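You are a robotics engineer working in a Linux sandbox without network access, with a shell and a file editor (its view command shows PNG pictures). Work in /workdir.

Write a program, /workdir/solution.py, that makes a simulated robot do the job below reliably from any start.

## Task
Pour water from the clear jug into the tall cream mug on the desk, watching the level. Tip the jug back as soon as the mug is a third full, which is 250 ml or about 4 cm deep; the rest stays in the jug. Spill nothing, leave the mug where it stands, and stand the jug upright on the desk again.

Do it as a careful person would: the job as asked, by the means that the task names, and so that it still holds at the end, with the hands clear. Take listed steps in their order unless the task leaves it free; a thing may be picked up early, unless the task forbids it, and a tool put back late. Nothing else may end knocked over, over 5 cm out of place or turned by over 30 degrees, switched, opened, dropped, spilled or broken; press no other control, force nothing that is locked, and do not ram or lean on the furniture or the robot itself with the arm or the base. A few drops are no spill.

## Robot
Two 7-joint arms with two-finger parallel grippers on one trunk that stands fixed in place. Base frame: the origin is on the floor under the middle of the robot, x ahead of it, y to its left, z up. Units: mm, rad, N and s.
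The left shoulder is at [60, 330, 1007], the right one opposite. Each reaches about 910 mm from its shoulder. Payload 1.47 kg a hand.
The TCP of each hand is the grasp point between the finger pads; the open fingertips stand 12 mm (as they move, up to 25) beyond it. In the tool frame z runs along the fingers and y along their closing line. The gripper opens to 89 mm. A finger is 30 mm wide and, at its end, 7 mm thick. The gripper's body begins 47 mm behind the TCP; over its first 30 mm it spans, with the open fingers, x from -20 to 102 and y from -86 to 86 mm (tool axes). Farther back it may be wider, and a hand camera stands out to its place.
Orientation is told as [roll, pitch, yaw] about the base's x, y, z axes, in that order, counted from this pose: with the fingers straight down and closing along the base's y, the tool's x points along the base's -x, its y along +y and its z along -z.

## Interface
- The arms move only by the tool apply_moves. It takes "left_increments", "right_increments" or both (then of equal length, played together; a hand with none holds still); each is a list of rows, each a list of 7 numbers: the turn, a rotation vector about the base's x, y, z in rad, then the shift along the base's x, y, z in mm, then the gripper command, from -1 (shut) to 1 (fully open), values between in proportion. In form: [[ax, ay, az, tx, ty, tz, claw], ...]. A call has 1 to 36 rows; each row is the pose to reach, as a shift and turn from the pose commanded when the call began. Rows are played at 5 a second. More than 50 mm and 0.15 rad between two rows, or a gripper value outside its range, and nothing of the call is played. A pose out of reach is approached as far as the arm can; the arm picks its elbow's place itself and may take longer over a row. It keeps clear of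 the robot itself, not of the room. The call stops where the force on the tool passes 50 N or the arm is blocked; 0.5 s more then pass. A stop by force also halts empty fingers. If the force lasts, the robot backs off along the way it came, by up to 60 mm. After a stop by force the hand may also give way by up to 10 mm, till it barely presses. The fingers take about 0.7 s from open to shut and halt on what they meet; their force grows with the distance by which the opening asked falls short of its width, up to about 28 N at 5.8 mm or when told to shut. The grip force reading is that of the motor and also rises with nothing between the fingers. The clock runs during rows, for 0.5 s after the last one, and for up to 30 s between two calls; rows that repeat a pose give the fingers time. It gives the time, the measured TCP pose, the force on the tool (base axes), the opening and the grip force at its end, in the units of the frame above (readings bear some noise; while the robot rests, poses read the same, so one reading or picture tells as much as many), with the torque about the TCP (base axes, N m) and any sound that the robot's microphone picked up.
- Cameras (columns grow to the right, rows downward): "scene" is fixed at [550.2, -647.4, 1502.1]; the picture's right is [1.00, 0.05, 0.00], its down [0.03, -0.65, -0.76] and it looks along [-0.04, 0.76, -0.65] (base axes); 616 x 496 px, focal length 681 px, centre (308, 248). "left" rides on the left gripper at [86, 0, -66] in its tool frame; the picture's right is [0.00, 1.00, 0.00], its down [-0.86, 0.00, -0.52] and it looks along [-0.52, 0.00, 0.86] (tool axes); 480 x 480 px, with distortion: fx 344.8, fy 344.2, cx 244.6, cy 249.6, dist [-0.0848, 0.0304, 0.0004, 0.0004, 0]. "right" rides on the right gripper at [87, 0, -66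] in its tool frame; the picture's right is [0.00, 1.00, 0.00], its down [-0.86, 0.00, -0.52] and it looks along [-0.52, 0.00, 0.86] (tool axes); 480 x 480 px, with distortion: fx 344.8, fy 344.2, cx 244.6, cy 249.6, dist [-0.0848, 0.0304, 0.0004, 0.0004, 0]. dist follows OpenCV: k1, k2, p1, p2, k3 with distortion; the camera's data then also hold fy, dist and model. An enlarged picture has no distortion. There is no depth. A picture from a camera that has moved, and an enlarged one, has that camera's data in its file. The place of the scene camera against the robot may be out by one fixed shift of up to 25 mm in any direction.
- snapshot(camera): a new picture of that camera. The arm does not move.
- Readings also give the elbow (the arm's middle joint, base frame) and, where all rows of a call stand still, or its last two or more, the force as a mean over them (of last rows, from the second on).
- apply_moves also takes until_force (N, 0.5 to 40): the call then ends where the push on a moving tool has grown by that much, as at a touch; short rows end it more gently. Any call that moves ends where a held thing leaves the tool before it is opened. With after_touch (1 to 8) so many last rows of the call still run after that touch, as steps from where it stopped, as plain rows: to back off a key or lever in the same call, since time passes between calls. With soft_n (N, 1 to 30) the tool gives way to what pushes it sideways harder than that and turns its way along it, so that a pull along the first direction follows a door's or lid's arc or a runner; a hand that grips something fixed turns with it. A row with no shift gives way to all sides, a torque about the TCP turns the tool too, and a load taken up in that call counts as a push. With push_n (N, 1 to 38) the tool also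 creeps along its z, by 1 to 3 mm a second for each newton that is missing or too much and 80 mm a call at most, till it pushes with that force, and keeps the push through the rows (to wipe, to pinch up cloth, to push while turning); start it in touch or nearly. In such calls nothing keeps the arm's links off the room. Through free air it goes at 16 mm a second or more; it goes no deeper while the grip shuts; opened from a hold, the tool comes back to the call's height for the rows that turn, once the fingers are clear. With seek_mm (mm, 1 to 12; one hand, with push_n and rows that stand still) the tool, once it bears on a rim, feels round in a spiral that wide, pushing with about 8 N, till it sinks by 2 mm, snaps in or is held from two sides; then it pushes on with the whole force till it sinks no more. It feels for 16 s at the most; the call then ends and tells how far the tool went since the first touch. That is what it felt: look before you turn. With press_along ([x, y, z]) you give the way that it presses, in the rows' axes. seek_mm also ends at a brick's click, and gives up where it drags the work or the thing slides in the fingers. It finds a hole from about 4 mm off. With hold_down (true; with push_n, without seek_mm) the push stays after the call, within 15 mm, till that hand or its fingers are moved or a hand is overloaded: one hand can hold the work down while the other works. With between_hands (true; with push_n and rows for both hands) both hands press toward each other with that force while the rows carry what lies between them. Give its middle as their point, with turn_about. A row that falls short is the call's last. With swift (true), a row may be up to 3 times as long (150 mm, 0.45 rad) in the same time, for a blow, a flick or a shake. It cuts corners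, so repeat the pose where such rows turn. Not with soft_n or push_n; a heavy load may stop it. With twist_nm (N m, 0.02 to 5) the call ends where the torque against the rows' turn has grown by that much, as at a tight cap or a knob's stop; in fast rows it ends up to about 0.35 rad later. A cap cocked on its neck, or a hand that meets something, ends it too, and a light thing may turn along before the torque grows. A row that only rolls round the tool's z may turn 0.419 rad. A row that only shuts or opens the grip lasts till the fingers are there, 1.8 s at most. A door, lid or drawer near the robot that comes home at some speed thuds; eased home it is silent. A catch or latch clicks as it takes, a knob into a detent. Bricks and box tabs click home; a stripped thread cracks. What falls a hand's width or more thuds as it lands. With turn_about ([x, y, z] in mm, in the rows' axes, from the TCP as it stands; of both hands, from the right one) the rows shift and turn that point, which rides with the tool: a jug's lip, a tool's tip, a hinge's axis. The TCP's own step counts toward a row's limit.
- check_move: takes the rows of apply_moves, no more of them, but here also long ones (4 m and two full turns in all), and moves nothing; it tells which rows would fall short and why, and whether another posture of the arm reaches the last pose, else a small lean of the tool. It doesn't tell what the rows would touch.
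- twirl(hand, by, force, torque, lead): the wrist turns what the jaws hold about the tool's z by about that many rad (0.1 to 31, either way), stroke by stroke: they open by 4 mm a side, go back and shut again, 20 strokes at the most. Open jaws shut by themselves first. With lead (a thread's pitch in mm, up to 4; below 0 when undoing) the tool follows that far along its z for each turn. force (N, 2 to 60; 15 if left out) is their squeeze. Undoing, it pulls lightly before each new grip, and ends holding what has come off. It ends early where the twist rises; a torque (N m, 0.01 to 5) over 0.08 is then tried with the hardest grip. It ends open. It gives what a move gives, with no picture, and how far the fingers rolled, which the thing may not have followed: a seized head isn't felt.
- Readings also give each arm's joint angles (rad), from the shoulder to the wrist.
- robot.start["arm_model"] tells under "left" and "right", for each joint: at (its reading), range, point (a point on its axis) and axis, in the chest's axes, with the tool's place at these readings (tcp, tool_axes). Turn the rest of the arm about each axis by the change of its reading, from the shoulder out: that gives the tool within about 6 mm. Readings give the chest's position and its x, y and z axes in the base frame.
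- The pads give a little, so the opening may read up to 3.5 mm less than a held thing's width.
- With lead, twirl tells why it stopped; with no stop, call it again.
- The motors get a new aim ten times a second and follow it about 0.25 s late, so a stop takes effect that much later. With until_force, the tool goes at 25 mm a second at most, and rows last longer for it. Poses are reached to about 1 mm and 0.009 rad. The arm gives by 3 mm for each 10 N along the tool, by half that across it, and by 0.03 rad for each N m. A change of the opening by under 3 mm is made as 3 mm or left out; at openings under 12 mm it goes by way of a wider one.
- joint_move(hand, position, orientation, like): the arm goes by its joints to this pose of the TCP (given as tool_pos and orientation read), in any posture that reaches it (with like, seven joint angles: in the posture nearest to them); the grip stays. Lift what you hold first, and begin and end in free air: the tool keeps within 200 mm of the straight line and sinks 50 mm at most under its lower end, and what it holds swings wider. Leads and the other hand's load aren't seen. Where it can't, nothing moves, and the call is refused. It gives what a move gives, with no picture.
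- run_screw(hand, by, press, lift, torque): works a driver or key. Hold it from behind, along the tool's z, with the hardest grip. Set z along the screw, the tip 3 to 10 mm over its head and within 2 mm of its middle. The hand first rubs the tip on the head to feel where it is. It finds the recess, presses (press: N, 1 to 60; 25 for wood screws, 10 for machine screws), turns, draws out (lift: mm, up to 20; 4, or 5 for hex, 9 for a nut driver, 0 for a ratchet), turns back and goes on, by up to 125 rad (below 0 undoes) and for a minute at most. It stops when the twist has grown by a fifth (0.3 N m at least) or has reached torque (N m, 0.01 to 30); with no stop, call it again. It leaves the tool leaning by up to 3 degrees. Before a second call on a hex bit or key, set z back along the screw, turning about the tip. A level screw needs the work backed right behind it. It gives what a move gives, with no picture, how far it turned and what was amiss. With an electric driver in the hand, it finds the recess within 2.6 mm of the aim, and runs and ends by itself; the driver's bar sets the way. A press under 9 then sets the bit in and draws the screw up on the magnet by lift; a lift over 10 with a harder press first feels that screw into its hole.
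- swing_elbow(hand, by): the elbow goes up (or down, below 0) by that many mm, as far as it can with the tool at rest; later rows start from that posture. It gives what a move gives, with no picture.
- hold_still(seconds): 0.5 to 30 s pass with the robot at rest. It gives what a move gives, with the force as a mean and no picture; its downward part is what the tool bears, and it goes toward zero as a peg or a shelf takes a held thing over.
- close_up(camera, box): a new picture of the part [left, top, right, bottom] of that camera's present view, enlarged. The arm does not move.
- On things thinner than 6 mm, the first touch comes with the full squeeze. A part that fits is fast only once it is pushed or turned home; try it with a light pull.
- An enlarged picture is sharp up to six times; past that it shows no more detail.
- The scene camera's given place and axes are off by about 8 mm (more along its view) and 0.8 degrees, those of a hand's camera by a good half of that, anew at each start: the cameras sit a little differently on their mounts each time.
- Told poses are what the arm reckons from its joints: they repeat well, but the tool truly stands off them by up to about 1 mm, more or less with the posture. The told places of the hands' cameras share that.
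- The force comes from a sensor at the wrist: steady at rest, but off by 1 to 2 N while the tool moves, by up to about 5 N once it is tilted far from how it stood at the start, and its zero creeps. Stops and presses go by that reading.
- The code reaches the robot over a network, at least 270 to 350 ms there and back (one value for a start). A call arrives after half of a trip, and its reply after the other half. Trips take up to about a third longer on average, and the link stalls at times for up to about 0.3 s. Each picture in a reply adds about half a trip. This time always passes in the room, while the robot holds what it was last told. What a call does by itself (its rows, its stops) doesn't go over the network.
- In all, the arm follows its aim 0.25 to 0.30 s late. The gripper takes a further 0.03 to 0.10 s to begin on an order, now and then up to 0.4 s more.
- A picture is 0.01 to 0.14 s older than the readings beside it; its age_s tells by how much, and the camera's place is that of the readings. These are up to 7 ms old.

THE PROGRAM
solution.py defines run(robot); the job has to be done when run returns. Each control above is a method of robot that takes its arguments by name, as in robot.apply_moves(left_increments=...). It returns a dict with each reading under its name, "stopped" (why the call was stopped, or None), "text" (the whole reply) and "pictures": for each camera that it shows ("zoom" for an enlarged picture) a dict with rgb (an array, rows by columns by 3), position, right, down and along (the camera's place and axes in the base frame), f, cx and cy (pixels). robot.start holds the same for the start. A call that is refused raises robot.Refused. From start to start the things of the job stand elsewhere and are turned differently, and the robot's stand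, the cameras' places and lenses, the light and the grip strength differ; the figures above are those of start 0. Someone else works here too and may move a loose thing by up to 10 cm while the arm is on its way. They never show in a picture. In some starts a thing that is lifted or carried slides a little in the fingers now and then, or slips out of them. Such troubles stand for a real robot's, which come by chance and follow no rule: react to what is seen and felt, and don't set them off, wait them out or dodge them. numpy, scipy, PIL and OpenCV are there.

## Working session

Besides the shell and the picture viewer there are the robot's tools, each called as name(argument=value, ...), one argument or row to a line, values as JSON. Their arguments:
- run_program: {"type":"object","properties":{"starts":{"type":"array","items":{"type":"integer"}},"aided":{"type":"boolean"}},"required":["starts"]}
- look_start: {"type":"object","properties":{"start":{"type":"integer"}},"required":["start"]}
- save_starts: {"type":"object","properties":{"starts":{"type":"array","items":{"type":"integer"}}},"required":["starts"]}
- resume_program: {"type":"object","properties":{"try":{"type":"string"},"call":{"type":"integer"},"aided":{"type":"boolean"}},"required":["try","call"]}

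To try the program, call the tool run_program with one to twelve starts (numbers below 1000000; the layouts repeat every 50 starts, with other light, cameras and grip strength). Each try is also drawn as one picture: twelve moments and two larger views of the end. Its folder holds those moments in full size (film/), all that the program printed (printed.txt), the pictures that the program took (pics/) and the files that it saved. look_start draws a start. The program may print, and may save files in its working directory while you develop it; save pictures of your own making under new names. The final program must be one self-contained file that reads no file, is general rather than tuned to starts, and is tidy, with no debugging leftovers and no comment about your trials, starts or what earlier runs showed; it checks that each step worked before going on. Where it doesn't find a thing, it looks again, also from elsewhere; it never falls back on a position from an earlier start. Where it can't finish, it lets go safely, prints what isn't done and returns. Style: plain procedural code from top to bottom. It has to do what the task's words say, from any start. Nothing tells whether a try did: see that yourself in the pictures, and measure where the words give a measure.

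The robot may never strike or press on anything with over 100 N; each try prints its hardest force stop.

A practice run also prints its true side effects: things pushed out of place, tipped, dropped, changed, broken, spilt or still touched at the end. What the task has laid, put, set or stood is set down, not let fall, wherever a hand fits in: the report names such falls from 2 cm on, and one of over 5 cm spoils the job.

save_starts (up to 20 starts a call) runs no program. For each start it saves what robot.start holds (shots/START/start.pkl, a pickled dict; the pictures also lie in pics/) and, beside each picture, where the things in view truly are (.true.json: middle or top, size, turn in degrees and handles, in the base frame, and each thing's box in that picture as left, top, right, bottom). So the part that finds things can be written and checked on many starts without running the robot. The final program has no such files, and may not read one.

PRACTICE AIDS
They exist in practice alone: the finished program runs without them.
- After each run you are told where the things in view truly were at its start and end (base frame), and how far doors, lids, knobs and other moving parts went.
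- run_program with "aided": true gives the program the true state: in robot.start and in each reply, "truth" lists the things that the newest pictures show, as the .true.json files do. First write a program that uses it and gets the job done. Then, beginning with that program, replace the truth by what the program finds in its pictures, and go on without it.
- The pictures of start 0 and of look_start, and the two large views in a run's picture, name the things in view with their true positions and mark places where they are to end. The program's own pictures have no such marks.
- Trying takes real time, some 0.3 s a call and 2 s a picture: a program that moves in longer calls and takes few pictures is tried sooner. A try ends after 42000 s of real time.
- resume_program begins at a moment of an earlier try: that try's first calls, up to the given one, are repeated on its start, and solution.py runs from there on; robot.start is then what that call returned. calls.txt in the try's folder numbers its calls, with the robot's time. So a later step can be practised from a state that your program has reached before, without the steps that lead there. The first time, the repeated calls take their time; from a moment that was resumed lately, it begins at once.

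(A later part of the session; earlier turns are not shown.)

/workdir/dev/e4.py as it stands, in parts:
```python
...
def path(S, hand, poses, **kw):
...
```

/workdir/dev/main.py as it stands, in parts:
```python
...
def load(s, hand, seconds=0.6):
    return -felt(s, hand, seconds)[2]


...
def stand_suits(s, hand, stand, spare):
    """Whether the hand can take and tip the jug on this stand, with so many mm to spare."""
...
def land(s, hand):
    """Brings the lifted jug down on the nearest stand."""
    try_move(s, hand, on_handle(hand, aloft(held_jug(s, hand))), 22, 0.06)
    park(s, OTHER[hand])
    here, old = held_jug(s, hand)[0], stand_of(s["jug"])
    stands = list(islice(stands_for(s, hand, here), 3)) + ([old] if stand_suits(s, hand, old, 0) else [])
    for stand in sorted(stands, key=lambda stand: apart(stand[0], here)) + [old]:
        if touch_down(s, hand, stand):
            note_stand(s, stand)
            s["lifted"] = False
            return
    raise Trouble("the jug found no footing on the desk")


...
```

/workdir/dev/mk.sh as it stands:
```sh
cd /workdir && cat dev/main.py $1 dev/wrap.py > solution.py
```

run_program(
  starts=[150,152,154,156,158,159,161,163,165,167,169,172],
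  aided=true,
)

```text
start 150: the program ran to its end; ended at 333 s after 268 calls; force stops 0; side effects: none; picture: runs/037_start150/film.png
truly, at the start (base frame, mm): water jug middle [693.0, -190.0, 845.0], turned 74.0 degrees; mug middle [691.0, -10.0, 808.0], turned 167.0 degrees
truly, at the end (base frame, mm): water jug middle [705.0, -293.0, 845.0], turned -55.0 degrees; mug middle [691.0, -10.0, 808.0], turned 167.0 degrees
truly, parts that move: audio interface gain knob turns from 0 (shut) to 270 (open) degrees: 0 at the start, 0 to 0 on the way, 0 at the end; audio interface phantom switch turns from 0 (shut) to 50 (open) degrees: -0 at the start, -0 to -0 on the way, -0 at the end; audio interface monitor knob turns from 0 (shut) to 270 (open) degrees: 135 at the start, 135 to 135 on the way, 135 at the end; near screen power button slides from 0 (shut) to 2 (open) mm: -0 at the start, -0 to -0 on the way, -0 at the end
44 survey   jug err [0.2 3.1] 0.7
FAKE C mug [15.2 15.8]
72 shift_jug   by right to [ 639. -222.] -49
172 shift_jug   by right to [ 639. -247.] -52
223 take_handle True  right
255 pour   t 245.6 tilt 54.0 about 0 w 15.6 (True, array([-12. ,  -4.2,   1.7]), None)
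313 put_back   jug err [-0.8 -0.7] 0.3 w 15.6 h [-3.  2.  1.]
333 look_again  
Done: the mug holds about 250 ml and the jug stands on the desk.

start 152: the program ran to its end; ended at 309 s after 227 calls; force stops 0; side effects: none; picture: runs/037_start152/film.png
truly, at the start (base frame, mm): water jug middle [632.0, -227.0, 845.0], turned 83.0 degrees; mug middle [557.0, 84.0, 808.0], turned -87.0 degrees
truly, at the end (base frame, mm): water jug middle [635.0, -166.0, 845.0], turned -41.0 degrees; mug middle [557.0, 84.0, 808.0], turned -87.0 degrees; far screen middle [962.0, 167.0, 1136.0], turned -74.0 degrees
truly, parts that move: tablet power button slides from 0 (shut) to 1 (open) mm: -0 at the start, -0 to -0 on the way, -0 at the end; audio interface phantom switch turns from 0 (shut) to 50 (open) degrees: -0 at the start, -0 to -0 on the way, -0 at the end; audio interface gain knob turns from 0 (shut) to 270 (open) degrees: 0 at the start, 0 to 0 on the way, 0 at the end; audio interface monitor knob turns from 0 (shut) to 270 (open) degrees: 135 at the start, 135 to 135 on the way, 135 at the end; near screen power button slides from 0 (shut) to 2 (open) mm: -0 at the start, -0 to -0 on the way, -0 at the end; far screen power button slides from 0 (shut) to 2 (open) mm: -0 at the start, -0 to -0 on the way, -0 at the end
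43 survey   jug err [-0.8  1.8] -0.7
131 shift_jug   by right to [ 639. -249.] -52
184 take_handle True  right
FAKE D mug [56.1 32.6]
231 pour   t 220.6 tilt 54.0 about 0 w 15.5 (True, array([-4.4, -9.3, -1.4]), None)
289 put_back   jug err [-1.  -0.4] -0.9 w 15.5 h [-2.  1.  2.]
309 look_again  
Done: the mug holds about 250 ml and the jug stands on the desk.

start 154: the program ran to its end; ended at 336 s after 274 calls; force stops 0; side effects: none; picture: runs/037_start154/film.png
truly, at the start (base frame, mm): water jug middle [673.0, -204.0, 845.0], turned 163.0 degrees; mug middle [639.0, 57.0, 808.0], turned -70.0 degrees
truly, at the end (base frame, mm): water jug middle [679.0, -200.0, 845.0], turned -45.0 degrees; mug middle [639.0, 57.0, 808.0], turned -70.0 degrees
truly, parts that move: tablet power button slides from 0 (shut) to 1 (open) mm: -0 at the start, -0 to -0 on the way, -0 at the end; audio interface monitor knob turns from 0 (shut) to 270 (open) degrees: 135 at the start, 135 to 135 on the way, 135 at the end; audio interface phantom switch turns from 0 (shut) to 50 (open) degrees: -0 at the start, -0 to -0 on the way, -0 at the end; audio interface gain knob turns from 0 (shut) to 270 (open) degrees: 0 at the start, 0 to 0 on the way, 0 at the end; far screen power button slides from 0 (shut) to 2 (open) mm: -0 at the start, -0 to -0 on the way, -0 at the end; near screen power button slides from 0 (shut) to 2 (open) mm: -0 at the start, -0 to -0 on the way, -0 at the end
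44 survey   jug err [-5.7  0.5] 0.4
FAKE A jug [ 46.7 -77.4]
69 shift_jug   by right lean to [ 614. -278.] 152
175 shift_jug   by right to [ 639. -203.] -48
226 take_handle True  right
257 pour   t 248.1 tilt 54.0 about 0 w 15.2 (True, array([-25.1, -19.3,   2.4]), None)
316 put_back   jug err [3.7 3.3] -0.9 w 15.2 h [-3.  2. -4.]
336 look_again  
Done: the mug holds about 250 ml and the jug stands on the desk.

start 156: the program ran to its end; ended at 369 s after 213 calls; force stops 0; side effects: none; picture: runs/037_start156/film.png
truly, at the start (base frame, mm): water jug middle [670.0, -43.0, 845.0], turned 92.0 degrees; mug middle [802.0, 234.0, 808.0], turned 64.0 degrees
truly, at the end (base frame, mm): water jug middle [708.0, -37.0, 845.0], turned 69.0 degrees; mug middle [802.0, 234.0, 808.0], turned 64.0 degrees
truly, parts that move: little desk lamp power button slides from 0 (shut) to 3 (open) mm: -0 at the start, -0 to -0 on the way, -0 at the end; audio interface gain knob turns from 0 (shut) to 270 (open) degrees: 0 at the start, 0 to 0 on the way, 0 at the end; audio interface phantom switch turns from 0 (shut) to 50 (open) degrees: -0 at the start, -0 to -0 on the way, -0 at the end; far screen power button slides from 0 (shut) to 2 (open) mm: -0 at the start, -0 to -0 on the way, -0 at the end
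44 survey   jug err [0.4 2. ] -0.5
FAKE C mug [-46.6 -63. ]
82 take_handle False  left
130 take_handle True  left
   ! start 71 None ['left hand out of reach, approached as far as the arm can: row 9 (row 9: the arm is stretched; short by 5.0 mm and 0.0 rad)']
Putting the jug back, since the left hand did not get through (out of reach).
194 put_back   jug err [0.3 1. ] -0.3 w 15.7 h [-3. -1. -2.]
242 take_handle True  left
280 pour   t 270.2 tilt 54.0 about 0 w 15.7 (True, array([-11.4,   1.4,   4.1]), None)
347 put_back   jug err [0.5 0.7] -0.5 w 15.7 h [-3. -1. -2.]
369 look_again  
Done: the mug holds about 250 ml and the jug stands on the desk.

start 158: the program ran to its end; ended at 355 s after 253 calls; force stops 0; side effects: none; picture: runs/037_start158/film.png
truly, at the start (base frame, mm): water jug middle [627.0, -152.0, 845.0], turned -67.0 degrees; mug middle [653.0, 281.0, 808.0], turned 171.0 degrees
truly, at the end (base frame, mm): water jug middle [659.0, -9.0, 845.0], turned 104.0 degrees; mug middle [653.0, 281.0, 808.0], turned 171.0 degrees
truly, parts that move: tablet power button slides from 0 (shut) to 1 (open) mm: -0 at the start, -0 to -0 on the way, -0 at the end; audio interface gain knob turns from 0 (shut) to 270 (open) degrees: 0 at the start, 0 to 0 on the way, 0 at the end; audio interface phantom switch turns from 0 (shut) to 50 (open) degrees: -0 at the start, -0 to -0 on the way, -0 at the end; audio interface monitor knob turns from 0 (shut) to 270 (open) degrees: 135 at the start, 135 to 135 on the way, 135 at the end; little desk lamp power button slides from 0 (shut) to 3 (open) mm: -0 at the start, -0 to -0 on the way, -0 at the end; far screen power button slides from 0 (shut) to 2 (open) mm: -0 at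 the start, -0 to -0 on the way, -0 at the end
45 survey   jug err [ 1.2 -1.9] -1.3
136 shift_jug   by right to [ 612. -118.] 41
FAKE B jug [ 18.  -41.4]
   ! take_handle 80 stopped in row 15 (left hand): the force on the tool changed by as much as was asked; the  []
168 take_handle False  left
223 take_handle True  left
264 pour   t 254.3 tilt 54.0 about 0 w 15.2 (True, array([-14.3,   2.4,   0.5]), None)
334 put_back   jug err [-3.4 -8.3] -35.8 w 17.6 h [ -3.  -1. -15.]
355 look_again  
Done: the mug holds about 250 ml and the jug stands on the desk.

start 159: the program ran to its end; ended at 322 s after 195 calls; force stops 0; side effects: none; picture: runs/037_start159/film.png
truly, at the start (base frame, mm): water jug middle [628.0, -129.0, 845.0], turned -71.0 degrees; mug middle [857.0, 203.0, 808.0], turned -82.0 degrees
truly, at the end (base frame, mm): water jug middle [696.0, 427.0, 845.0], turned 86.0 degrees; mug middle [857.0, 203.0, 808.0], turned -82.0 degrees
truly, parts that move: tablet power button slides from 0 (shut) to 1 (open) mm: -0 at the start, -0 to -0 on the way, -0 at the end; little desk lamp power button slides from 0 (shut) to 3 (open) mm: -0 at the start, -0 to -0 on the way, -0 at the end; audio interface gain knob turns from 0 (shut) to 270 (open) degrees: 0 at the start, 0 to 0 on the way, 0 at the end; audio interface monitor knob turns from 0 (shut) to 270 (open) degrees: 135 at the start, 135 to 135 on the way, 135 at the end; far screen power button slides from 0 (shut) to 2 (open) mm: -0 at the start, -0 to -0 on the way, -0 at the end; audio interface phantom switch turns from 0 (shut) to 50 (open) degrees: -0 at the start, -0 to -0 on the way, -0 at the end
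43 survey   jug err [ 2.5 -0.9] -0.6
FAKE A jug [ 37.6 -22.3]
70 shift_jug   by right to [ 645. -124.] 42
159 shift_jug   by right to [620. -99.] 43
201 take_handle True  left
240 pour   t 230.4 tilt 54.0 about 0 w 15.7 (True, array([-6.5, -3.1,  1.2]), None)
302 put_back   jug err [0.8 0.4] 0.4 w 15.7 h [-3. -1. -0.]
322 look_again  
Done: the mug holds about 250 ml and the jug stands on the desk.

start 161: the program ran to its end; ended at 322 s after 185 calls; force stops 0; side effects: none; picture: runs/037_start161/film.png
truly, at the start (base frame, mm): water jug middle [677.0, -39.0, 845.0], turned -21.0 degrees; mug middle [729.0, 325.0, 808.0], turned -64.0 degrees
truly, at the end (base frame, mm): water jug middle [667.0, 74.0, 845.0], turned 76.0 degrees; mug middle [729.0, 325.0, 808.0], turned -64.0 degrees
truly, parts that move: tablet power button slides from 0 (shut) to 1 (open) mm: -0 at the start, -0 to -0 on the way, -0 at the end; little desk lamp power button slides from 0 (shut) to 3 (open) mm: -0 at the start, -0 to -0 on the way, -0 at the end; audio interface gain knob turns from 0 (shut) to 270 (open) degrees: 0 at the start, 0 to 0 on the way, 0 at the end; audio interface phantom switch turns from 0 (shut) to 50 (open) degrees: -0 at the start, -0 to -0 on the way, -0 at the end; audio interface monitor knob turns from 0 (shut) to 270 (open) degrees: 135 at the start, 135 to 135 on the way, 135 at the end; far screen power button slides from 0 (shut) to 2 (open) mm: -0 at the start, -0 to -0 on the way, -0 at the end
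44 survey   jug err [2.7 0.6] -0.5
122 shift_jug   by right lean to [658. -26.] 49
165 take_handle True  left
FAKE E mug [ 34.2 -23.9]
234 pour   t 223.9 tilt 54.0 about 0 w 15.6 (True, array([-9.4,  2. ,  5.9]), None)
302 put_back   jug err [-2.6  0.7] -1.2 w 15.6 h [-3. -2.  1.]
322 look_again  
Done: the mug holds about 250 ml and the jug stands on the desk.

start 163: the program ran to its end; ended at 395 s after 237 calls; force stops 0; side effects: none; picture: runs/037_start163/film.png
truly, at the start (base frame, mm): water jug middle [630.0, -39.0, 845.0], turned -97.0 degrees; mug middle [822.0, 303.0, 808.0], turned -41.0 degrees
truly, at the end (base frame, mm): water jug middle [691.0, 109.0, 845.0], turned 94.0 degrees; mug middle [822.0, 303.0, 808.0], turned -41.0 degrees
truly, parts that move: little desk lamp power button slides from 0 (shut) to 3 (open) mm: -0 at the start, -0 to -0 on the way, -0 at the end; tablet power button slides from 0 (shut) to 1 (open) mm: -0 at the start, -0 to -0 on the way, -0 at the end; audio interface phantom switch turns from 0 (shut) to 50 (open) degrees: -0 at the start, -0 to -0 on the way, -0 at the end; far screen power button slides from 0 (shut) to 2 (open) mm: -0 at the start, -0 to -0 on the way, -0 at the end; audio interface gain knob turns from 0 (shut) to 270 (open) degrees: 0 at the start, 0 to 0 on the way, 0 at the end
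46 survey   jug err [-0.5 -2.7] -0.9
123 shift_jug   by right to [616. -20.] -53
214 shift_jug   by right to [616. -20.] 48
256 take_handle True  left
FAKE D mug [-17.   24.1]
306 pour   t 296.0 tilt 54.0 about 0 w 17.7 (True, array([-10.3,  -8. ,  -0.1]), None)
373 put_back   jug err [-1.8 -2.6] -15.6 w 3.9 h [ -8.   0. -32.]
395 look_again  
Done: the mug holds about 250 ml and the jug stands on the desk.

start 165: the program ran to its end; ended at 351 s after 237 calls; force stops 0; side effects: none; picture: runs/037_start165/film.png
truly, at the start (base frame, mm): water jug middle [645.0, -64.0, 845.0], turned 46.0 degrees; mug middle [588.0, 259.0, 808.0], turned -76.0 degrees
truly, at the end (base frame, mm): water jug middle [651.0, -72.0, 845.0], turned 86.0 degrees; mug middle [588.0, 259.0, 808.0], turned -76.0 degrees
truly, parts that move: tablet power button slides from 0 (shut) to 1 (open) mm: -0 at the start, -0 to -0 on the way, -0 at the end; audio interface gain knob turns from 0 (shut) to 270 (open) degrees: 0 at the start, 0 to 0 on the way, 0 at the end; audio interface phantom switch turns from 0 (shut) to 50 (open) degrees: -0 at the start, -0 to -0 on the way, -0 at the end; little desk lamp power button slides from 0 (shut) to 3 (open) mm: -0 at the start, -0 to -0 on the way, -0 at the end; far screen power button slides from 0 (shut) to 2 (open) mm: -0 at the start, -0 to -0 on the way, -0 at the end; audio interface monitor knob turns from 0 (shut) to 270 (open) degrees: 135 at the start, 135 to 135 on the way, 135 at the end
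46 survey   jug err [0.7 1. ] -0.4
FAKE A jug [71.1 45.8]
71 shift_jug   by right lean to [687. -97.] 66
166 shift_jug   by right to [637. -72.] 65
214 take_handle True  left
254 pour   t 244.1 tilt 54.0 about 0 w 15.2 (True, array([-12.8,  -1.3,   4. ]), None)
332 put_back   jug err [-12.2   1.4] -22.5 w 5.2 h [ -7.  -0. -31.]
350 look_again  
Done: the mug holds about 250 ml and the jug stands on the desk.

start 167: the program ran to its end; ended at 366 s after 251 calls; force stops 0; side effects: none; picture: runs/037_start167/film.png
truly, at the start (base frame, mm): water jug middle [638.0, -111.0, 845.0], turned -102.0 degrees; mug middle [684.0, 259.0, 808.0], turned 87.0 degrees
truly, at the end (base frame, mm): water jug middle [639.0, -52.0, 845.0], turned 66.0 degrees; mug middle [684.0, 259.0, 808.0], turned 87.0 degrees; far screen middle [962.0, 167.0, 1136.0], turned -74.0 degrees
truly, parts that move: tablet power button slides from 0 (shut) to 1 (open) mm: -0 at the start, -0 to -0 on the way, -0 at the end; little desk lamp power button slides from 0 (shut) to 3 (open) mm: -0 at the start, -0 to -0 on the way, -0 at the end; audio interface gain knob turns from 0 (shut) to 270 (open) degrees: 0 at the start, 0 to 0 on the way, 0 at the end; audio interface phantom switch turns from 0 (shut) to 50 (open) degrees: -0 at the start, -0 to -0 on the way, -0 at the end; audio interface monitor knob turns from 0 (shut) to 270 (open) degrees: 135 at the start, 135 to 135 on the way, 135 at the end; far screen power button slides from 0 (shut) to 2 (open) mm: -0 at the start, -0 to -0 on the way, -0 at the end
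44 survey   jug err [-1.7 -1.6] -0.0
140 shift_jug   by right to [610. -80.] 63
FAKE F mug [34.7 61.9]
189 take_handle False  left
240 take_handle True  left
279 pour   t 269.7 tilt 54.0 about 0 w 15.5 (True, array([-18.4,   0.2,   2. ]), None)
346 put_back   jug err [ 6.8 -3.8] -1.5 w 15.5 h [ -3.  -1. -10.]
366 look_again  
Done: the mug holds about 250 ml and the jug stands on the desk.

start 169: the program ran to its end; ended at 358 s after 260 calls; force stops 0; side effects: none; picture: runs/037_start169/film.png
truly, at the start (base frame, mm): water jug middle [675.0, -317.0, 845.0], turned -138.0 degrees; mug middle [697.0, 222.0, 808.0], turned -98.0 degrees
truly, at the end (base frame, mm): water jug middle [648.0, -46.0, 845.0], turned 66.0 degrees; mug middle [697.0, 222.0, 808.0], turned -98.0 degrees
truly, parts that move: tablet power button slides from 0 (shut) to 1 (open) mm: -0 at the start, -0 to -0 on the way, -0 at the end; little desk lamp power button slides from 0 (shut) to 3 (open) mm: -0 at the start, -0 to -0 on the way, -0 at the end; audio interface gain knob turns from 0 (shut) to 270 (open) degrees: 0 at the start, 0 to 0 on the way, 0 at the end; audio interface phantom switch turns from 0 (shut) to 50 (open) degrees: -0 at the start, -0 to -0 on the way, -0 at the end; audio interface monitor knob turns from 0 (shut) to 270 (open) degrees: 135 at the start, 135 to 135 on the way, 135 at the end; far screen power button slides from 0 (shut) to 2 (open) mm: -0 at the start, -0 to -0 on the way, -0 at the end
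43 survey   jug err [-1.6 -1.9] -2.3
134 shift_jug   by right to [ 637. -245.] 55
FAKE B jug [-32.1  80.3]
176 take_handle False  left
230 take_handle True  left
272 pour   t 263.4 tilt 54.0 about 0 w 15.7 (True, array([-8.9, -0.2,  7.3]), None)
339 put_back   jug err [-0.2  0.2] -0.7 w 15.7 h [-2. -2. -0.]
358 look_again  
Done: the mug holds about 250 ml and the jug stands on the desk.

start 172: the program ran to its end; ended at 335 s after 268 calls; force stops 0; side effects: none; picture: runs/037_start172/film.png
truly, at the start (base frame, mm): water jug middle [569.0, -102.0, 845.0], turned 10.0 degrees; mug middle [604.0, 79.0, 808.0], turned 20.0 degrees
truly, at the end (base frame, mm): water jug middle [652.0, -217.0, 845.0], turned -47.0 degrees; mug middle [604.0, 79.0, 808.0], turned 20.0 degrees; far screen middle [962.0, 167.0, 1136.0], turned -74.0 degrees
truly, parts that move: tablet power button slides from 0 (shut) to 1 (open) mm: -0 at the start, -0 to -0 on the way, -0 at the end; audio interface gain knob turns from 0 (shut) to 270 (open) degrees: 0 at the start, 0 to 0 on the way, 0 at the end; audio interface phantom switch turns from 0 (shut) to 50 (open) degrees: -0 at the start, -0 to -0 on the way, -0 at the end; audio interface monitor knob turns from 0 (shut) to 270 (open) degrees: 135 at the start, 135 to 135 on the way, 135 at the end; far screen power button slides from 0 (shut) to 2 (open) mm: -0 at the start, -0 to -0 on the way, -0 at the end; near screen power button slides from 0 (shut) to 2 (open) mm: -0 at the start, -0 to -0 on the way, -0 at the end
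46 survey   jug err [1.7 0.9] 0.4
FAKE A jug [ 53.9 -76. ]
73 shift_jug   by right to [ 618. -195.] -46
169 shift_jug   by right to [ 618. -195.] -46
223 take_handle True  right
255 pour   t 245.1 tilt 54.0 about 0 w 15.6 (True, array([-10.6,  -7.1,  -0.1]), None)
314 put_back   jug err [9.1 2.6] 0.0 w 15.1 h [-2.  1. -5.]
335 look_again  
Done: the mug holds about 250 ml and the jug stands on the desk.
```

```bash
cd /workdir && cat dev/hh.py; cat runs/037_start154/notes.txt; python - <<'EOF'
import sys; sys.path.insert(0,'dev')
import pickle
L=pickle.load(open('runs/037_start156/log.pkl','rb'))
for n,r in L[64:74]: print(n, r['time'], r.get('left_tool_pos'), r.get('left_orientation'), r.get('left_joint angles'))
L=pickle.load(open('runs/037_start154/log.pkl','rb'))
for n,r in L:
    if 225<r['time']<260: print(n, r['time'], r.get('right_tool_pos'), list(r.get('pictures',{})), [(t['name'],t['centre'],t.get('yaw'),t.get('tilt'),t.get('handles')) for t in r.get('truth',[]) if t['name']=='water jug'])
EOF
```

```text
import sys; sys.path.insert(0,'dev')
from util import load as load_log
from main import *
np.set_printoptions(precision=1,suppress=True,linewidth=200)
run,h=sys.argv[1:3]; L=load_log('runs/'+run); a,b=map(int,sys.argv[3:5]); last=None
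for t,r in L[a:b]:
    if 'left_tool_pos' not in r or r.get('pictures'): continue
    p,ax=measured_pose(r,h); x=[x for x in r['truth'] if x['name']=='water jug']
    if last is not None and np.linalg.norm(p-last[0])<1.5 and abs(r[h+'_grip_width']-last[1])<0.2: continue
    last=p,r[h+'_grip_width']
    j=held_jug({"aim":{h:(p,ax)}},h)
    if x: x=x[0]; print(t[:7],'%.0f'%r['time'],p.round().astype(int),'w',r[h+'_grip_width'],'tilt %.0f'%(tilt_of(j[1])/DEG),x['tilt'],'dyaw %.0f'%(wrapped((x['yaw']+90)*DEG-bearing(j[1][:,1]))/DEG),'h',((x['handles'][0]-p)@ax).round().astype(int),'c',((x['centre']-p)@ax).round().astype(int),'F',r[h+'_ft_force'],'M',(10*np.array(r[h+'_moment'])@ax).round().astype(int))
t 248.1 tilt 54.0 about 0 w 15.2 (True, array([-25.1, -19.3,   2.4]), None)
w 15.2 h [-3.  2. -4.]
seen None weighed 250Traceback (most recent call last):
  File "<stdin>", line 4, in <module>
KeyError: 'time'
```

```bash
cd /workdir && python - <<'EOF'
import sys; sys.path.insert(0,'dev')
import pickle
L=pickle.load(open('runs/037_start156/log.pkl','rb'))
for n,r in L[64:74]: print(n, r.get('time'), r.get('left_tool_pos'), r.get('left_orientation'), r.get('left_joint angles'))
L=pickle.load(open('runs/037_start154/log.pkl','rb'))
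t=0
for n,r in L:
    t=r.get('time',t)
    if 225<t<260: print(n, t, r.get('right_tool_pos'), list(r.get('pictures',{})), [(t['centre'],t.get('yaw'),t.get('tilt'),t.get('handles')) for t in r.get('truth',[]) if t['name']=='water jug'])
EOF
python dev/hh.py 037_start154 right 80 140; ls runs/037_start154/pics | grep zoom.png
```

```text
064_take_handle None None None None
065_take_handle 128.8 [668.7, 38.2, 876.4] [0.606, 1.484, -2.508] [0.663, 1.045, 0.084, 1.709, 0.778, -1.262, -0.274]
066_take_handle 129.9 [668.8, 38.4, 876.4] [0.609, 1.484, -2.506] [0.663, 1.045, 0.084, 1.709, 0.778, -1.262, -0.274]
067_start 137.6 [673.8, -113.9, 951.4] [-1.566, 0.787, 1.604] [0.965, 1.36, -0.049, 0.75, 1.283, -1.051, -1.724]
068_start 139.4 [673.8, -113.9, 975.7] [-1.566, 0.787, 1.604] [0.963, 1.297, -0.04, 0.791, 1.286, -1.047, -1.751]
069_start 140.8 [673.9, -113.9, 975.8] [-1.566, 0.787, 1.604] [0.963, 1.297, -0.042, 0.791, 1.286, -1.047, -1.751]
070_start 143.5 [673.2, -112.6, 1111.6] [-1.571, 0.785, 1.597] [0.951, 1.257, 0.045, 0.367, 1.494, -0.995, -2.293]
071_put_back 144.9 [673.1, -112.8, 1110.4] [-1.567, 0.784, 1.599] [0.951, 1.258, 0.047, 0.365, 1.494, -0.995, -2.297]
072_put_back 146.2 [673.7, -112.7, 1113.4] [-1.567, 0.784, 1.597] [0.951, 1.236, 0.042, 0.403, 1.489, -0.993, -2.279]
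073_put_back 147.4 [673.6, -112.7, 1113.5] [-1.567, 0.784, 1.597] [0.951, 1.236, 0.044, 0.403, 1.489, -0.993, -2.279]
108_take_handle 226.2 [715.0, -272.0, 876.5] [] [([663.0, -213.0, 845.0], -47.0, 0, [[718.0, -272.0, 874.0]])]
109_start 233.0 [609.9, -160.0, 950.8] [] [([592.0, -138.0, 871.0], -44.0, 49, [[615.0, -161.0, 950.0]])]
110_start 234.9 [609.8, -160.9, 975.6] [] [([592.0, -139.0, 896.0], -44.0, 49, [[614.0, -162.0, 975.0]])]
111_start 236.3 [609.9, -160.8, 975.6] [] [([592.0, -139.0, 896.0], -44.0, 49, [[614.0, -161.0, 975.0]])]
112_start 239.1 [609.8, -160.4, 1114.6] [] [([583.0, -148.0, 1035.0], -38.0, 49, [[609.0, -166.0, 1114.0]])]
113_start 242.8 [725.1, -86.7, 1115.5] [] [([703.0, -68.0, 1036.0], -50.0, 49, [[724.0, -92.0, 1115.0]])]
114_start 245.5 [725.1, -86.4, 1115.5] [] [([703.0, -68.0, 1036.0], -50.0, 49, [[724.0, -91.0, 1115.0]])]
115_start 245.5 None ['zoom'] [([703.0, -68.0, 1036.0], -50.0, 49, [[724.0, -91.0, 1115.0]])]
116_start 248.1 [721.0, -78.8, 1025.0] [] [([703.0, -66.0, 943.0], -49.0, 54, [[719.0, -84.0, 1025.0]])]
117_start 248.1 None ['zoom'] [([704.0, -66.0, 943.0], -49.0, 54, [[720.0, -83.0, 1025.0]])]
118_pour 251.5 [746.3, -59.1, 1005.2] [] [([728.0, -47.0, 923.0], -49.0, 55, [[745.0, -64.0, 1005.0]])]
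119_pour 254.4 [739.2, -46.7, 1013.7] [] [([727.0, -45.0, 930.0], -46.0, 62, [[738.0, -52.0, 1014.0]])]
120_pour 257.2 [746.6, -59.0, 1005.6] [] [([729.0, -47.0, 923.0], -49.0, 55, [[745.0, -64.0, 1006.0]])]
121_start 259.5 [751.1, -66.6, 1115.1] [] [([730.0, -48.0, 1035.0], -51.0, 49, [[749.0, -72.0, 1115.0]])]
080_shi 155 [ 675 -170  929] w 7.0 tilt -5 3 dyaw -97 h [-105  -42   55] c [-24 -41  83] F [2.2, 2.2, -3.3] M [-2  1  0]
081_shi 157 [ 676 -170  929] w 6.6 tilt -1 3 dyaw -93 h [-105  -43   54] c [-24 -42  82] F [2.8, 3.4, -2.0] M [-2  0  0]
083_shi 162 [ 677 -169  928] w 44.9 tilt 1 0 dyaw -91 h [-103  -38   54] c [-23 -39  83] F [0.0, 0.5, -0.6] M [1 0 0]
084_shi 165 [ 674 -171 1050] w 44.9 tilt 1 0 dyaw -91 h [-103  -35  175] c [-24 -36 205] F [0.4, 0.5, -0.2] M [1 0 0]
085_shi 170 [ 583 -195 1050] w 44.9 tilt 93 0 dyaw 119 h [112 107 176] c [ 73  37 205] F [0.4, 0.5, -0.5] M [-1 -1  0]
086_shi 173 [ 532 -188 1291] w 44.9 tilt 3 0 dyaw 27 h [-171  131  411] c [-217   60  407] F [0.6, 0.2, -0.5] M [0 0 0]
087_shi 175 [ 532 -189 1291] w 88.5 tilt 3 0 dyaw 27 h [-172  131  411] c [-218   59  407] F [0.7, 0.0, -0.2] M [ 0 -1  0]
092_loo 184 [ 516 -230 1179] w 88.5 tilt 3 0 dyaw 30 h [-117   84  339] c [-166   16  325] F [0.8, 0.6, -0.2] M [-1 -1  0]
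094_loo 186 [ 532 -188 1291] w 88.5 tilt 3 0 dyaw 26 h [-172  134  410] c [-218   62  407] F [0.6, 0.3, -0.4] M [ 0 -1  0]
096_tak 198 [ 644 -155 1097] w 44.9 tilt 3 0 dyaw 26 h [-223  133   36] c [-252   61    1] F [1.0, 0.7, -0.3] M [-1  0  0]
097_tak 201 [ 664 -321 1081] w 44.9 tilt 0 0 dyaw -0 h [-201   10   88] c [-234  -68   90] F [1.4, 0.4, 0.1] M [ 1 -1  0]
098_tak 202 [ 665 -321 1010] w 44.9 tilt 0 0 dyaw -0 h [-131    7   82] c [-164  -71   84] F [1.3, 0.3, 0.0] M [ 1 -1  0]
099_tak 209 [ 665 -321  881] w 44.9 tilt 0 0 dyaw -0 h [-1  0 74] c [-35 -78  75] F [1.2, 0.4, 0.3] M [ 1 -1  0]
102_tak 217 [ 716 -273  876] w 44.9 tilt 0 0 dyaw -0 h [-2  0  3] c [-35 -78   5] F [1.4, -0.1, 0.3] M [ 1 -1  0]
104_tak 221 [ 715 -272  876] w 15.6 tilt -0 0 dyaw -0 h [-2  2  3] c [-36 -77   5] F [-0.9, 1.9, 0.9] M [1 0 2]
109_sta 233 [ 610 -160  951] w 15.6 tilt 48 49 dyaw 3 h [-4  2  3] c [-37 -76   2] F [1.0, 0.3, -13.0] M [ 1  0 -2]
110_sta 235 [ 610 -161  976] w 15.6 tilt 48 49 dyaw 3 h [-3  2  2] c [-37 -76   2] F [1.0, 0.1, -13.2] M [ 1  0 -2]
112_sta 239 [ 610 -160 1115] w 15.2 tilt 48 49 dyaw 9 h [-3  2 -4] c [-37 -76 -11] F [0.9, 0.4, -13.1] M [ 0  1 -2]
113_sta 243 [ 725  -87 1116] w 15.2 tilt 48 49 dyaw 10 h [-3  2 -4] c [-37 -76  -9] F [1.2, 0.4, -13.5] M [-1  1 -2]
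116_sta 248 [ 721  -79 1025] w 15.2 tilt 54 54 dyaw 11 h [-3  2 -4] c [-37 -76  -9] F [1.0, 0.6, -13.3] M [ 0  0 -1]
118_pou 252 [ 746  -59 1005] w 15.2 tilt 54 55 dyaw 11 h [-3  2 -4] c [-37 -76  -9] F [1.1, 0.6, -12.9] M [ 0  0 -1]
119_pou 254 [ 739  -47 1014] w 15.2 tilt 62 62 dyaw 14 h [-3  2 -4] c [-37 -76  -9] F [1.1, 0.5, -13.5] M [-1  1  1]
120_pou 257 [ 747  -59 1006] w 15.2 tilt 54 55 dyaw 11 h [-3  3 -4] c [-37 -76  -9] F [1.3, 0.6, -13.3] M [ 0  0 -1]
121_sta 260 [ 751  -67 1115] w 15.2 tilt 48 49 dyaw 9 h [-3  2 -5] c [-38 -76  -9] F [1.3, 0.5, -13.2] M [ 0  0 -2]
129_put 274 [ 645 -158 1115] w 15.2 tilt 48 49 dyaw 10 h [-2  2 -4] c [-38 -76  -9] F [1.6, 0.9, -13.4] M [ 0  1 -2]
130_put 277 [ 651 -165  989] w 15.2 tilt 40 41 dyaw 8 h [-3  3 -4] c [-37 -76  -9] F [0.9, 0.2, -13.0] M [ 1  0 -4]
131_put 282 [ 651 -164  954] w 15.2 tilt 40 41 dyaw 8 h [-3  2 -5] c [-38 -76  -9] F [1.0, 0.3, -13.2] M [ 0  1 -4]
132_put 285 [ 652 -164  944] w 15.2 tilt 40 41 dyaw 8 h [-3  2 -4] c [-37 -76 -10] F [1.6, 0.3, -10.6] M [ 0  1 -4]
134_put 288 [ 668 -183  939] w 15.2 tilt 32 34 dyaw 7 h [-2  2 -4] c [-37 -76  -9] F [0.9, -0.3, -1.9] M [ 1  0 -1]
136_put 291 [ 685 -200  931] w 15.2 tilt 26 27 dyaw 7 h [-3  2 -4] c [-36 -76  -9] F [3.1, -1.1, 2.5] M [1 0 0]
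138_put 294 [ 700 -217  920] w 15.2 tilt 18 20 dyaw 6 h [-2  2 -5] c [-37 -76  -8] F [3.6, -1.5, 0.0] M [ 0  1 -1]
018_zoom.png
020_zoom.png
023_zoom.png
029_zoom.png
031_zoom.png
034_zoom.png
088_zoom.png
094_zoom.png
099_zoom.png
192_zoom.png
198_zoom.png
236_zoom.png
241_zoom.png
255_zoom.png
257_zoom.png
304_zoom.png
309_zoom.png
```

```bash
cd /workdir && python - <<'EOF'
p='dev/main.py'
t=open(p).read()
a='([old] if stand_suits(s, hand, old, 0) else [])'
assert t.count(a)==1
t=t.replace(a,'([old] if stand_suits(s, hand, old, 15) else [])')
open(p,'w').write(t)
EOF
cat > dev/short.py <<'EOF'


# ---- dev: the first pour stops early
_pour0 = pour
_P = {"n": 0}
def pour(s, hand, yaw, slide):
    global WANTED
    _P["n"] += 1
    if _P["n"] == 1:
        WANTED = [110.0, 160.0, 190.0, 205.0][int(abs(s["robot"].start["left_tool_pos"][0]) * 10) % 4]
        print("first target", WANTED)
    try: _pour0(s, hand, yaw, slide)
    finally: WANTED = 250.0
EOF
sh dev/mk.sh "dev/short.py" && python -c "import solution"
```

```text
(no output)
```

run_program(
  starts=[179,206,175,177,178,173],
  aided=true,
)

```text
start 179: the program ran to its end; ended at 308 s after 177 calls; force stops 0; side effects: none; picture: runs/038_start179/film.png
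truly, at the start (base frame, mm): water jug middle [641.0, -263.0, 845.0], turned -51.0 degrees; mug middle [610.0, 299.0, 808.0], turned -145.0 degrees
truly, at the end (base frame, mm): water jug middle [699.0, 24.0, 845.0], turned -80.0 degrees; mug middle [610.0, 299.0, 808.0], turned -145.0 degrees
truly, parts that move: tablet power button slides from 0 (shut) to 1 (open) mm: -0 at the start, -0 to -0 on the way, -0 at the end; audio interface monitor knob turns from 0 (shut) to 270 (open) degrees: 135 at the start, 135 to 135 on the way, 135 at the end; audio interface phantom switch turns from 0 (shut) to 50 (open) degrees: -0 at the start, -0 to -0 on the way, -0 at the end; audio interface gain knob turns from 0 (shut) to 270 (open) degrees: 0 at the start, 0 to 0 on the way, 0 at the end; near screen power button slides from 0 (shut) to 2 (open) mm: -0 at the start, -0 to -0 on the way, -0 at the end
46 survey   jug err [ 1.3 -2.2] -0.1
84 take_handle True  right
first target 205.0
155 pour   seen 209 weighed 194
222 pour   seen 222 weighed 245
286 put_back   jug err [-22.4  -7.1] 31.4 w 15.6 h [-2.  1.  1.]
308 look_again  
Done: the mug holds about 224 ml and the jug stands on the desk.

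start 206: the program ran to its end; ended at 490 s after 268 calls; force stops 0; side effects: none; picture: runs/038_start206/film.png
truly, at the start (base frame, mm): water jug middle [670.0, -43.0, 845.0], turned 92.0 degrees; mug middle [802.0, 234.0, 808.0], turned 64.0 degrees
truly, at the end (base frame, mm): water jug middle [702.0, -37.0, 845.0], turned 68.0 degrees; mug middle [802.0, 234.0, 808.0], turned 64.0 degrees
truly, parts that move: little desk lamp power button slides from 0 (shut) to 3 (open) mm: -0 at the start, -0 to -0 on the way, -0 at the end; audio interface gain knob turns from 0 (shut) to 270 (open) degrees: 0 at the start, 0 to 0 on the way, 0 at the end; audio interface phantom switch turns from 0 (shut) to 50 (open) degrees: -0 at the start, -0 to -0 on the way, -0 at the end; far screen power button slides from 0 (shut) to 2 (open) mm: -0 at the start, -0 to -0 on the way, -0 at the end
46 survey   jug err [1.5 2.9] -1.0
76 take_handle True  left
first target 190.0
144 pour   seen 175 weighed 171
207 pour   seen 219 weighed 254
273 put_back   jug err [ 0.9 -0.4] -0.0 w 15.6 h [-3. -0. -1.]
294 look_again  
323 take_handle True  left
402 pour   seen 243 weighed 216
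467 put_back   jug err [0.9 0.6] -0.5 w 15.6 h [-3. -0. -2.]
490 look_again  
Done: the mug holds about 243 ml and the jug stands on the desk.

start 175: the program ran to its end; ended at 387 s after 232 calls; force stops 0; side effects: none; picture: runs/038_start175/film.png
truly, at the start (base frame, mm): water jug middle [742.0, -148.0, 845.0], turned 97.0 degrees; mug middle [841.0, 256.0, 808.0], turned -146.0 degrees
truly, at the end (base frame, mm): water jug middle [687.0, 471.0, 845.0], turned 125.0 degrees; mug middle [841.0, 256.0, 808.0], turned -146.0 degrees
truly, parts that move: tablet power button slides from 0 (shut) to 1 (open) mm: -0 at the start, -0 to -0 on the way, -0 at the end; little desk lamp power button slides from 0 (shut) to 3 (open) mm: -0 at the start, -0 to -0 on the way, -0 at the end; audio interface gain knob turns from 0 (shut) to 270 (open) degrees: 0 at the start, 0 to 0 on the way, 0 at the end; audio interface phantom switch turns from 0 (shut) to 50 (open) degrees: -0 at the start, -0 to -0 on the way, -0 at the end; audio interface monitor knob turns from 0 (shut) to 270 (open) degrees: 135 at the start, 135 to 135 on the way, 135 at the end; far screen power button slides from 0 (shut) to 2 (open) mm: -0 at the start, -0 to -0 on the way, -0 at the end
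46 survey   jug err [-1.8  2.9] 0.3
119 shift_jug   by right lean to [ 712. -163.] 63
160 take_handle True  left
first target 160.0
236 pour   seen 153 weighed 150
304 pour   seen 233 weighed 241
364 put_back   jug err [-15.2 -12.3] -35.3 w 15.6 h [ -6.  -1. -10.]
387 look_again  
Done: the mug holds about 243 ml and the jug stands on the desk.

start 177: the program ran to its end; ended at 587 s after 360 calls; force stops 0; side effects: none; picture: runs/038_start177/film.png
truly, at the start (base frame, mm): water jug middle [701.0, -12.0, 845.0], turned -94.0 degrees; mug middle [787.0, 385.0, 808.0], turned 15.0 degrees
truly, at the end (base frame, mm): water jug middle [701.0, 171.0, 845.0], turned 133.0 degrees; mug middle [787.0, 385.0, 808.0], turned 15.0 degrees
truly, parts that move: little desk lamp power button slides from 0 (shut) to 3 (open) mm: -0 at the start, -0 to -0 on the way, -0 at the end; tablet power button slides from 0 (shut) to 1 (open) mm: -0 at the start, -0 to -0 on the way, -0 at the end; audio interface gain knob turns from 0 (shut) to 270 (open) degrees: 0 at the start, 0 to 0 on the way, 0 at the end; audio interface phantom switch turns from 0 (shut) to 50 (open) degrees: -0 at the start, -0 to -0 on the way, -0 at the end; far screen power button slides from 0 (shut) to 2 (open) mm: -0 at the start, -0 to -0 on the way, -0 at the end
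46 survey   jug err [-1.1 -3.9] 0.5
124 shift_jug   by left lean to [616.  18.] -48
187 shift_jug   by left lean to [616.  18.] 51
278 shift_jug   by left to [616.  18.] 51
323 take_handle True  left
first target 205.0
396 pour   seen 210 weighed 212
479 pour   seen 240 weighed 251
Beginning anew, since the fingers did not come out of the handle.
563 put_back   jug err [-28.1 -33.6] -51.6 w 5.6 h [ -1.  -4. -36.]
587 look_again  
Done: the mug holds about 257 ml and the jug stands on the desk.

start 178: the program ran to its end; ended at 388 s after 253 calls; force stops 0; side effects: none; picture: runs/038_start178/film.png
truly, at the start (base frame, mm): water jug middle [599.0, -94.0, 845.0], turned -103.0 degrees; mug middle [662.0, 173.0, 808.0], turned 171.0 degrees
truly, at the end (base frame, mm): water jug middle [641.0, -132.0, 845.0], turned 60.0 degrees; mug middle [662.0, 173.0, 808.0], turned 171.0 degrees
truly, parts that move: tablet power button slides from 0 (shut) to 1 (open) mm: -0 at the start, -0 to -0 on the way, -0 at the end; audio interface phantom switch turns from 0 (shut) to 50 (open) degrees: -0 at the start, -0 to -0 on the way, -0 at the end; audio interface monitor knob turns from 0 (shut) to 270 (open) degrees: 135 at the start, 135 to 135 on the way, 135 at the end; little desk lamp power button slides from 0 (shut) to 3 (open) mm: -0 at the start, -0 to -0 on the way, -0 at the end; audio interface gain knob turns from 0 (shut) to 270 (open) degrees: 0 at the start, 0 to 0 on the way, 0 at the end; far screen power button slides from 0 (shut) to 2 (open) mm: -0 at the start, -0 to -0 on the way, -0 at the end
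42 survey   jug err [-0.8 -2.2] -0.6
130 shift_jug   by right to [ 618. -149.] 59
172 take_handle True  left
first target 190.0
242 pour   seen 203 weighed 192
306 pour   seen 247 weighed 225
370 put_back   jug err [-0.5  0.6] -0.2 w 15.5 h [-3. -1. -0.]
388 look_again  
Done: the mug holds about 250 ml and the jug stands on the desk.

start 173: the program ran to its end; ended at 381 s after 223 calls; force stops 0; side effects: none; picture: runs/038_start173/film.png
truly, at the start (base frame, mm): water jug middle [617.0, -29.0, 845.0], turned -52.0 degrees; mug middle [781.0, 296.0, 808.0], turned 19.0 degrees
truly, at the end (base frame, mm): water jug middle [650.0, 518.0, 845.0], turned 107.0 degrees; mug middle [781.0, 296.0, 808.0], turned 19.0 degrees
truly, parts that move: tablet power button slides from 0 (shut) to 1 (open) mm: -0 at the start, -0 to -0 on the way, -0 at the end; little desk lamp power button slides from 0 (shut) to 3 (open) mm: -0 at the start, -0 to -0 on the way, -0 at the end; audio interface gain knob turns from 0 (shut) to 270 (open) degrees: 0 at the start, 0 to 0 on the way, 0 at the end; audio interface phantom switch turns from 0 (shut) to 50 (open) degrees: -0 at the start, -0 to -0 on the way, -0 at the end; far screen power button slides from 0 (shut) to 2 (open) mm: -0 at the start, -0 to -0 on the way, -0 at the end; audio interface monitor knob turns from 0 (shut) to 270 (open) degrees: 135 at the start, 135 to 135 on the way, 135 at the end
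46 survey   jug err [ 0.8 -1.2] -0.6
126 shift_jug   by right to [610.  -9.] 48
168 take_handle True  left
first target 160.0
239 pour   seen 158 weighed 173
298 pour   seen 229 weighed 213
358 put_back   jug err [-22.7  -1.7] -31.4 w 15.7 h [-3. -2.  1.]
381 look_again  
Done: the mug holds about 244 ml and the jug stands on the desk.
```

```bash
cd /workdir && diff <(cat dev/main.py dev/short.py dev/wrap.py) solution.py && python - <<'EOF'
import pickle
for run in ('038_start177','038_start179','038_start173'):
    L=pickle.load(open(f'runs/{run}/log.pkl','rb'))
    i=[k for k,(n,r) in enumerate(L) if 'put_back' in n]; print(run,i[0],i[-1])
EOF
cat runs/038_start177/notes.txt | tail -22
```

```text
038_start177 258 291
038_start179 115 140
038_start173 159 184
t 427.9 tilt 73.4 about 231 w 15.7 (True, array([-10.4, -14. ,  11. ]), np.float64(207.34928997459883))
t 430.7 tilt 74.3 about 231 w 15.7 (True, array([ -9.2, -13.1,  10.5]), np.float64(209.01119248834783))
t 433.5 tilt 75.1 about 231 w 15.7 (True, array([-10.3, -13.7,  10.9]), np.float64(207.34928997459883))
t 436.2 tilt 75.9 about 231 w 15.7 (True, array([ -9.4, -12.3,   8.4]), np.float64(209.01119248834783))
t 439.0 tilt 76.8 about 231 w 15.7 (True, array([ -9.1, -13.4,   9.5]), np.float64(210.67309500209683))
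t 441.9 tilt 77.6 about 231 w 15.7 (True, array([ -9.7, -14.5,  10.9]), np.float64(210.67309500209683))
t 444.6 tilt 78.4 about 231 w 17.8 (True, array([-10. , -15.3,  11.4]), np.float64(207.34928997459883))
t 447.4 tilt 79.3 about 231 w 17.8 (True, array([-10.1, -14.6,   9.6]), np.float64(209.01119248834783))
t 450.2 tilt 80.1 about 234 w 17.8 (True, array([-10.9, -16.5,  12.4]), np.float64(209.13285127328632))
t 453.0 tilt 80.9 about 231 w 17.8 (True, array([-11.1, -14.9,   9.8]), np.float64(209.01119248834783))
t 455.8 tilt 81.8 about 231 w 17.8 (True, array([-11.3, -16.1,  11.2]), np.float64(210.67309500209683))
t 458.6 tilt 82.6 about 231 w 17.8 (True, array([-12.3, -16.2,   9.9]), np.float64(209.01119248834783))
t 461.3 tilt 83.4 about 231 w 17.8 (True, array([-10.9, -15.6,   9.6]), np.float64(209.01119248834783))
t 464.1 tilt 84.3 about 231 w 17.8 (True, array([-11.8, -15.8,   8.1]), np.float64(210.67309500209683))
t 466.9 tilt 85.1 about 234 w 17.8 (True, array([-11.5, -16.7,  10.5]), np.float64(214.11855881453332))
t 469.8 tilt 85.9 about 231 w 17.8 (True, array([-11.3, -16.4,   9.5]), np.float64(243.91114527707683))
seen 244 weighed 193
t 479.0 tilt 54.0 about 251 w 17.8 (True, array([-14.8,  -8.7,  11. ]), np.float64(239.75732724464447))
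seen 240 weighed 251
w 16.8 h [ -6.  -0. -20.]
w 5.6 h [ -1.  -4. -36.]
seen 260 weighed 242
```

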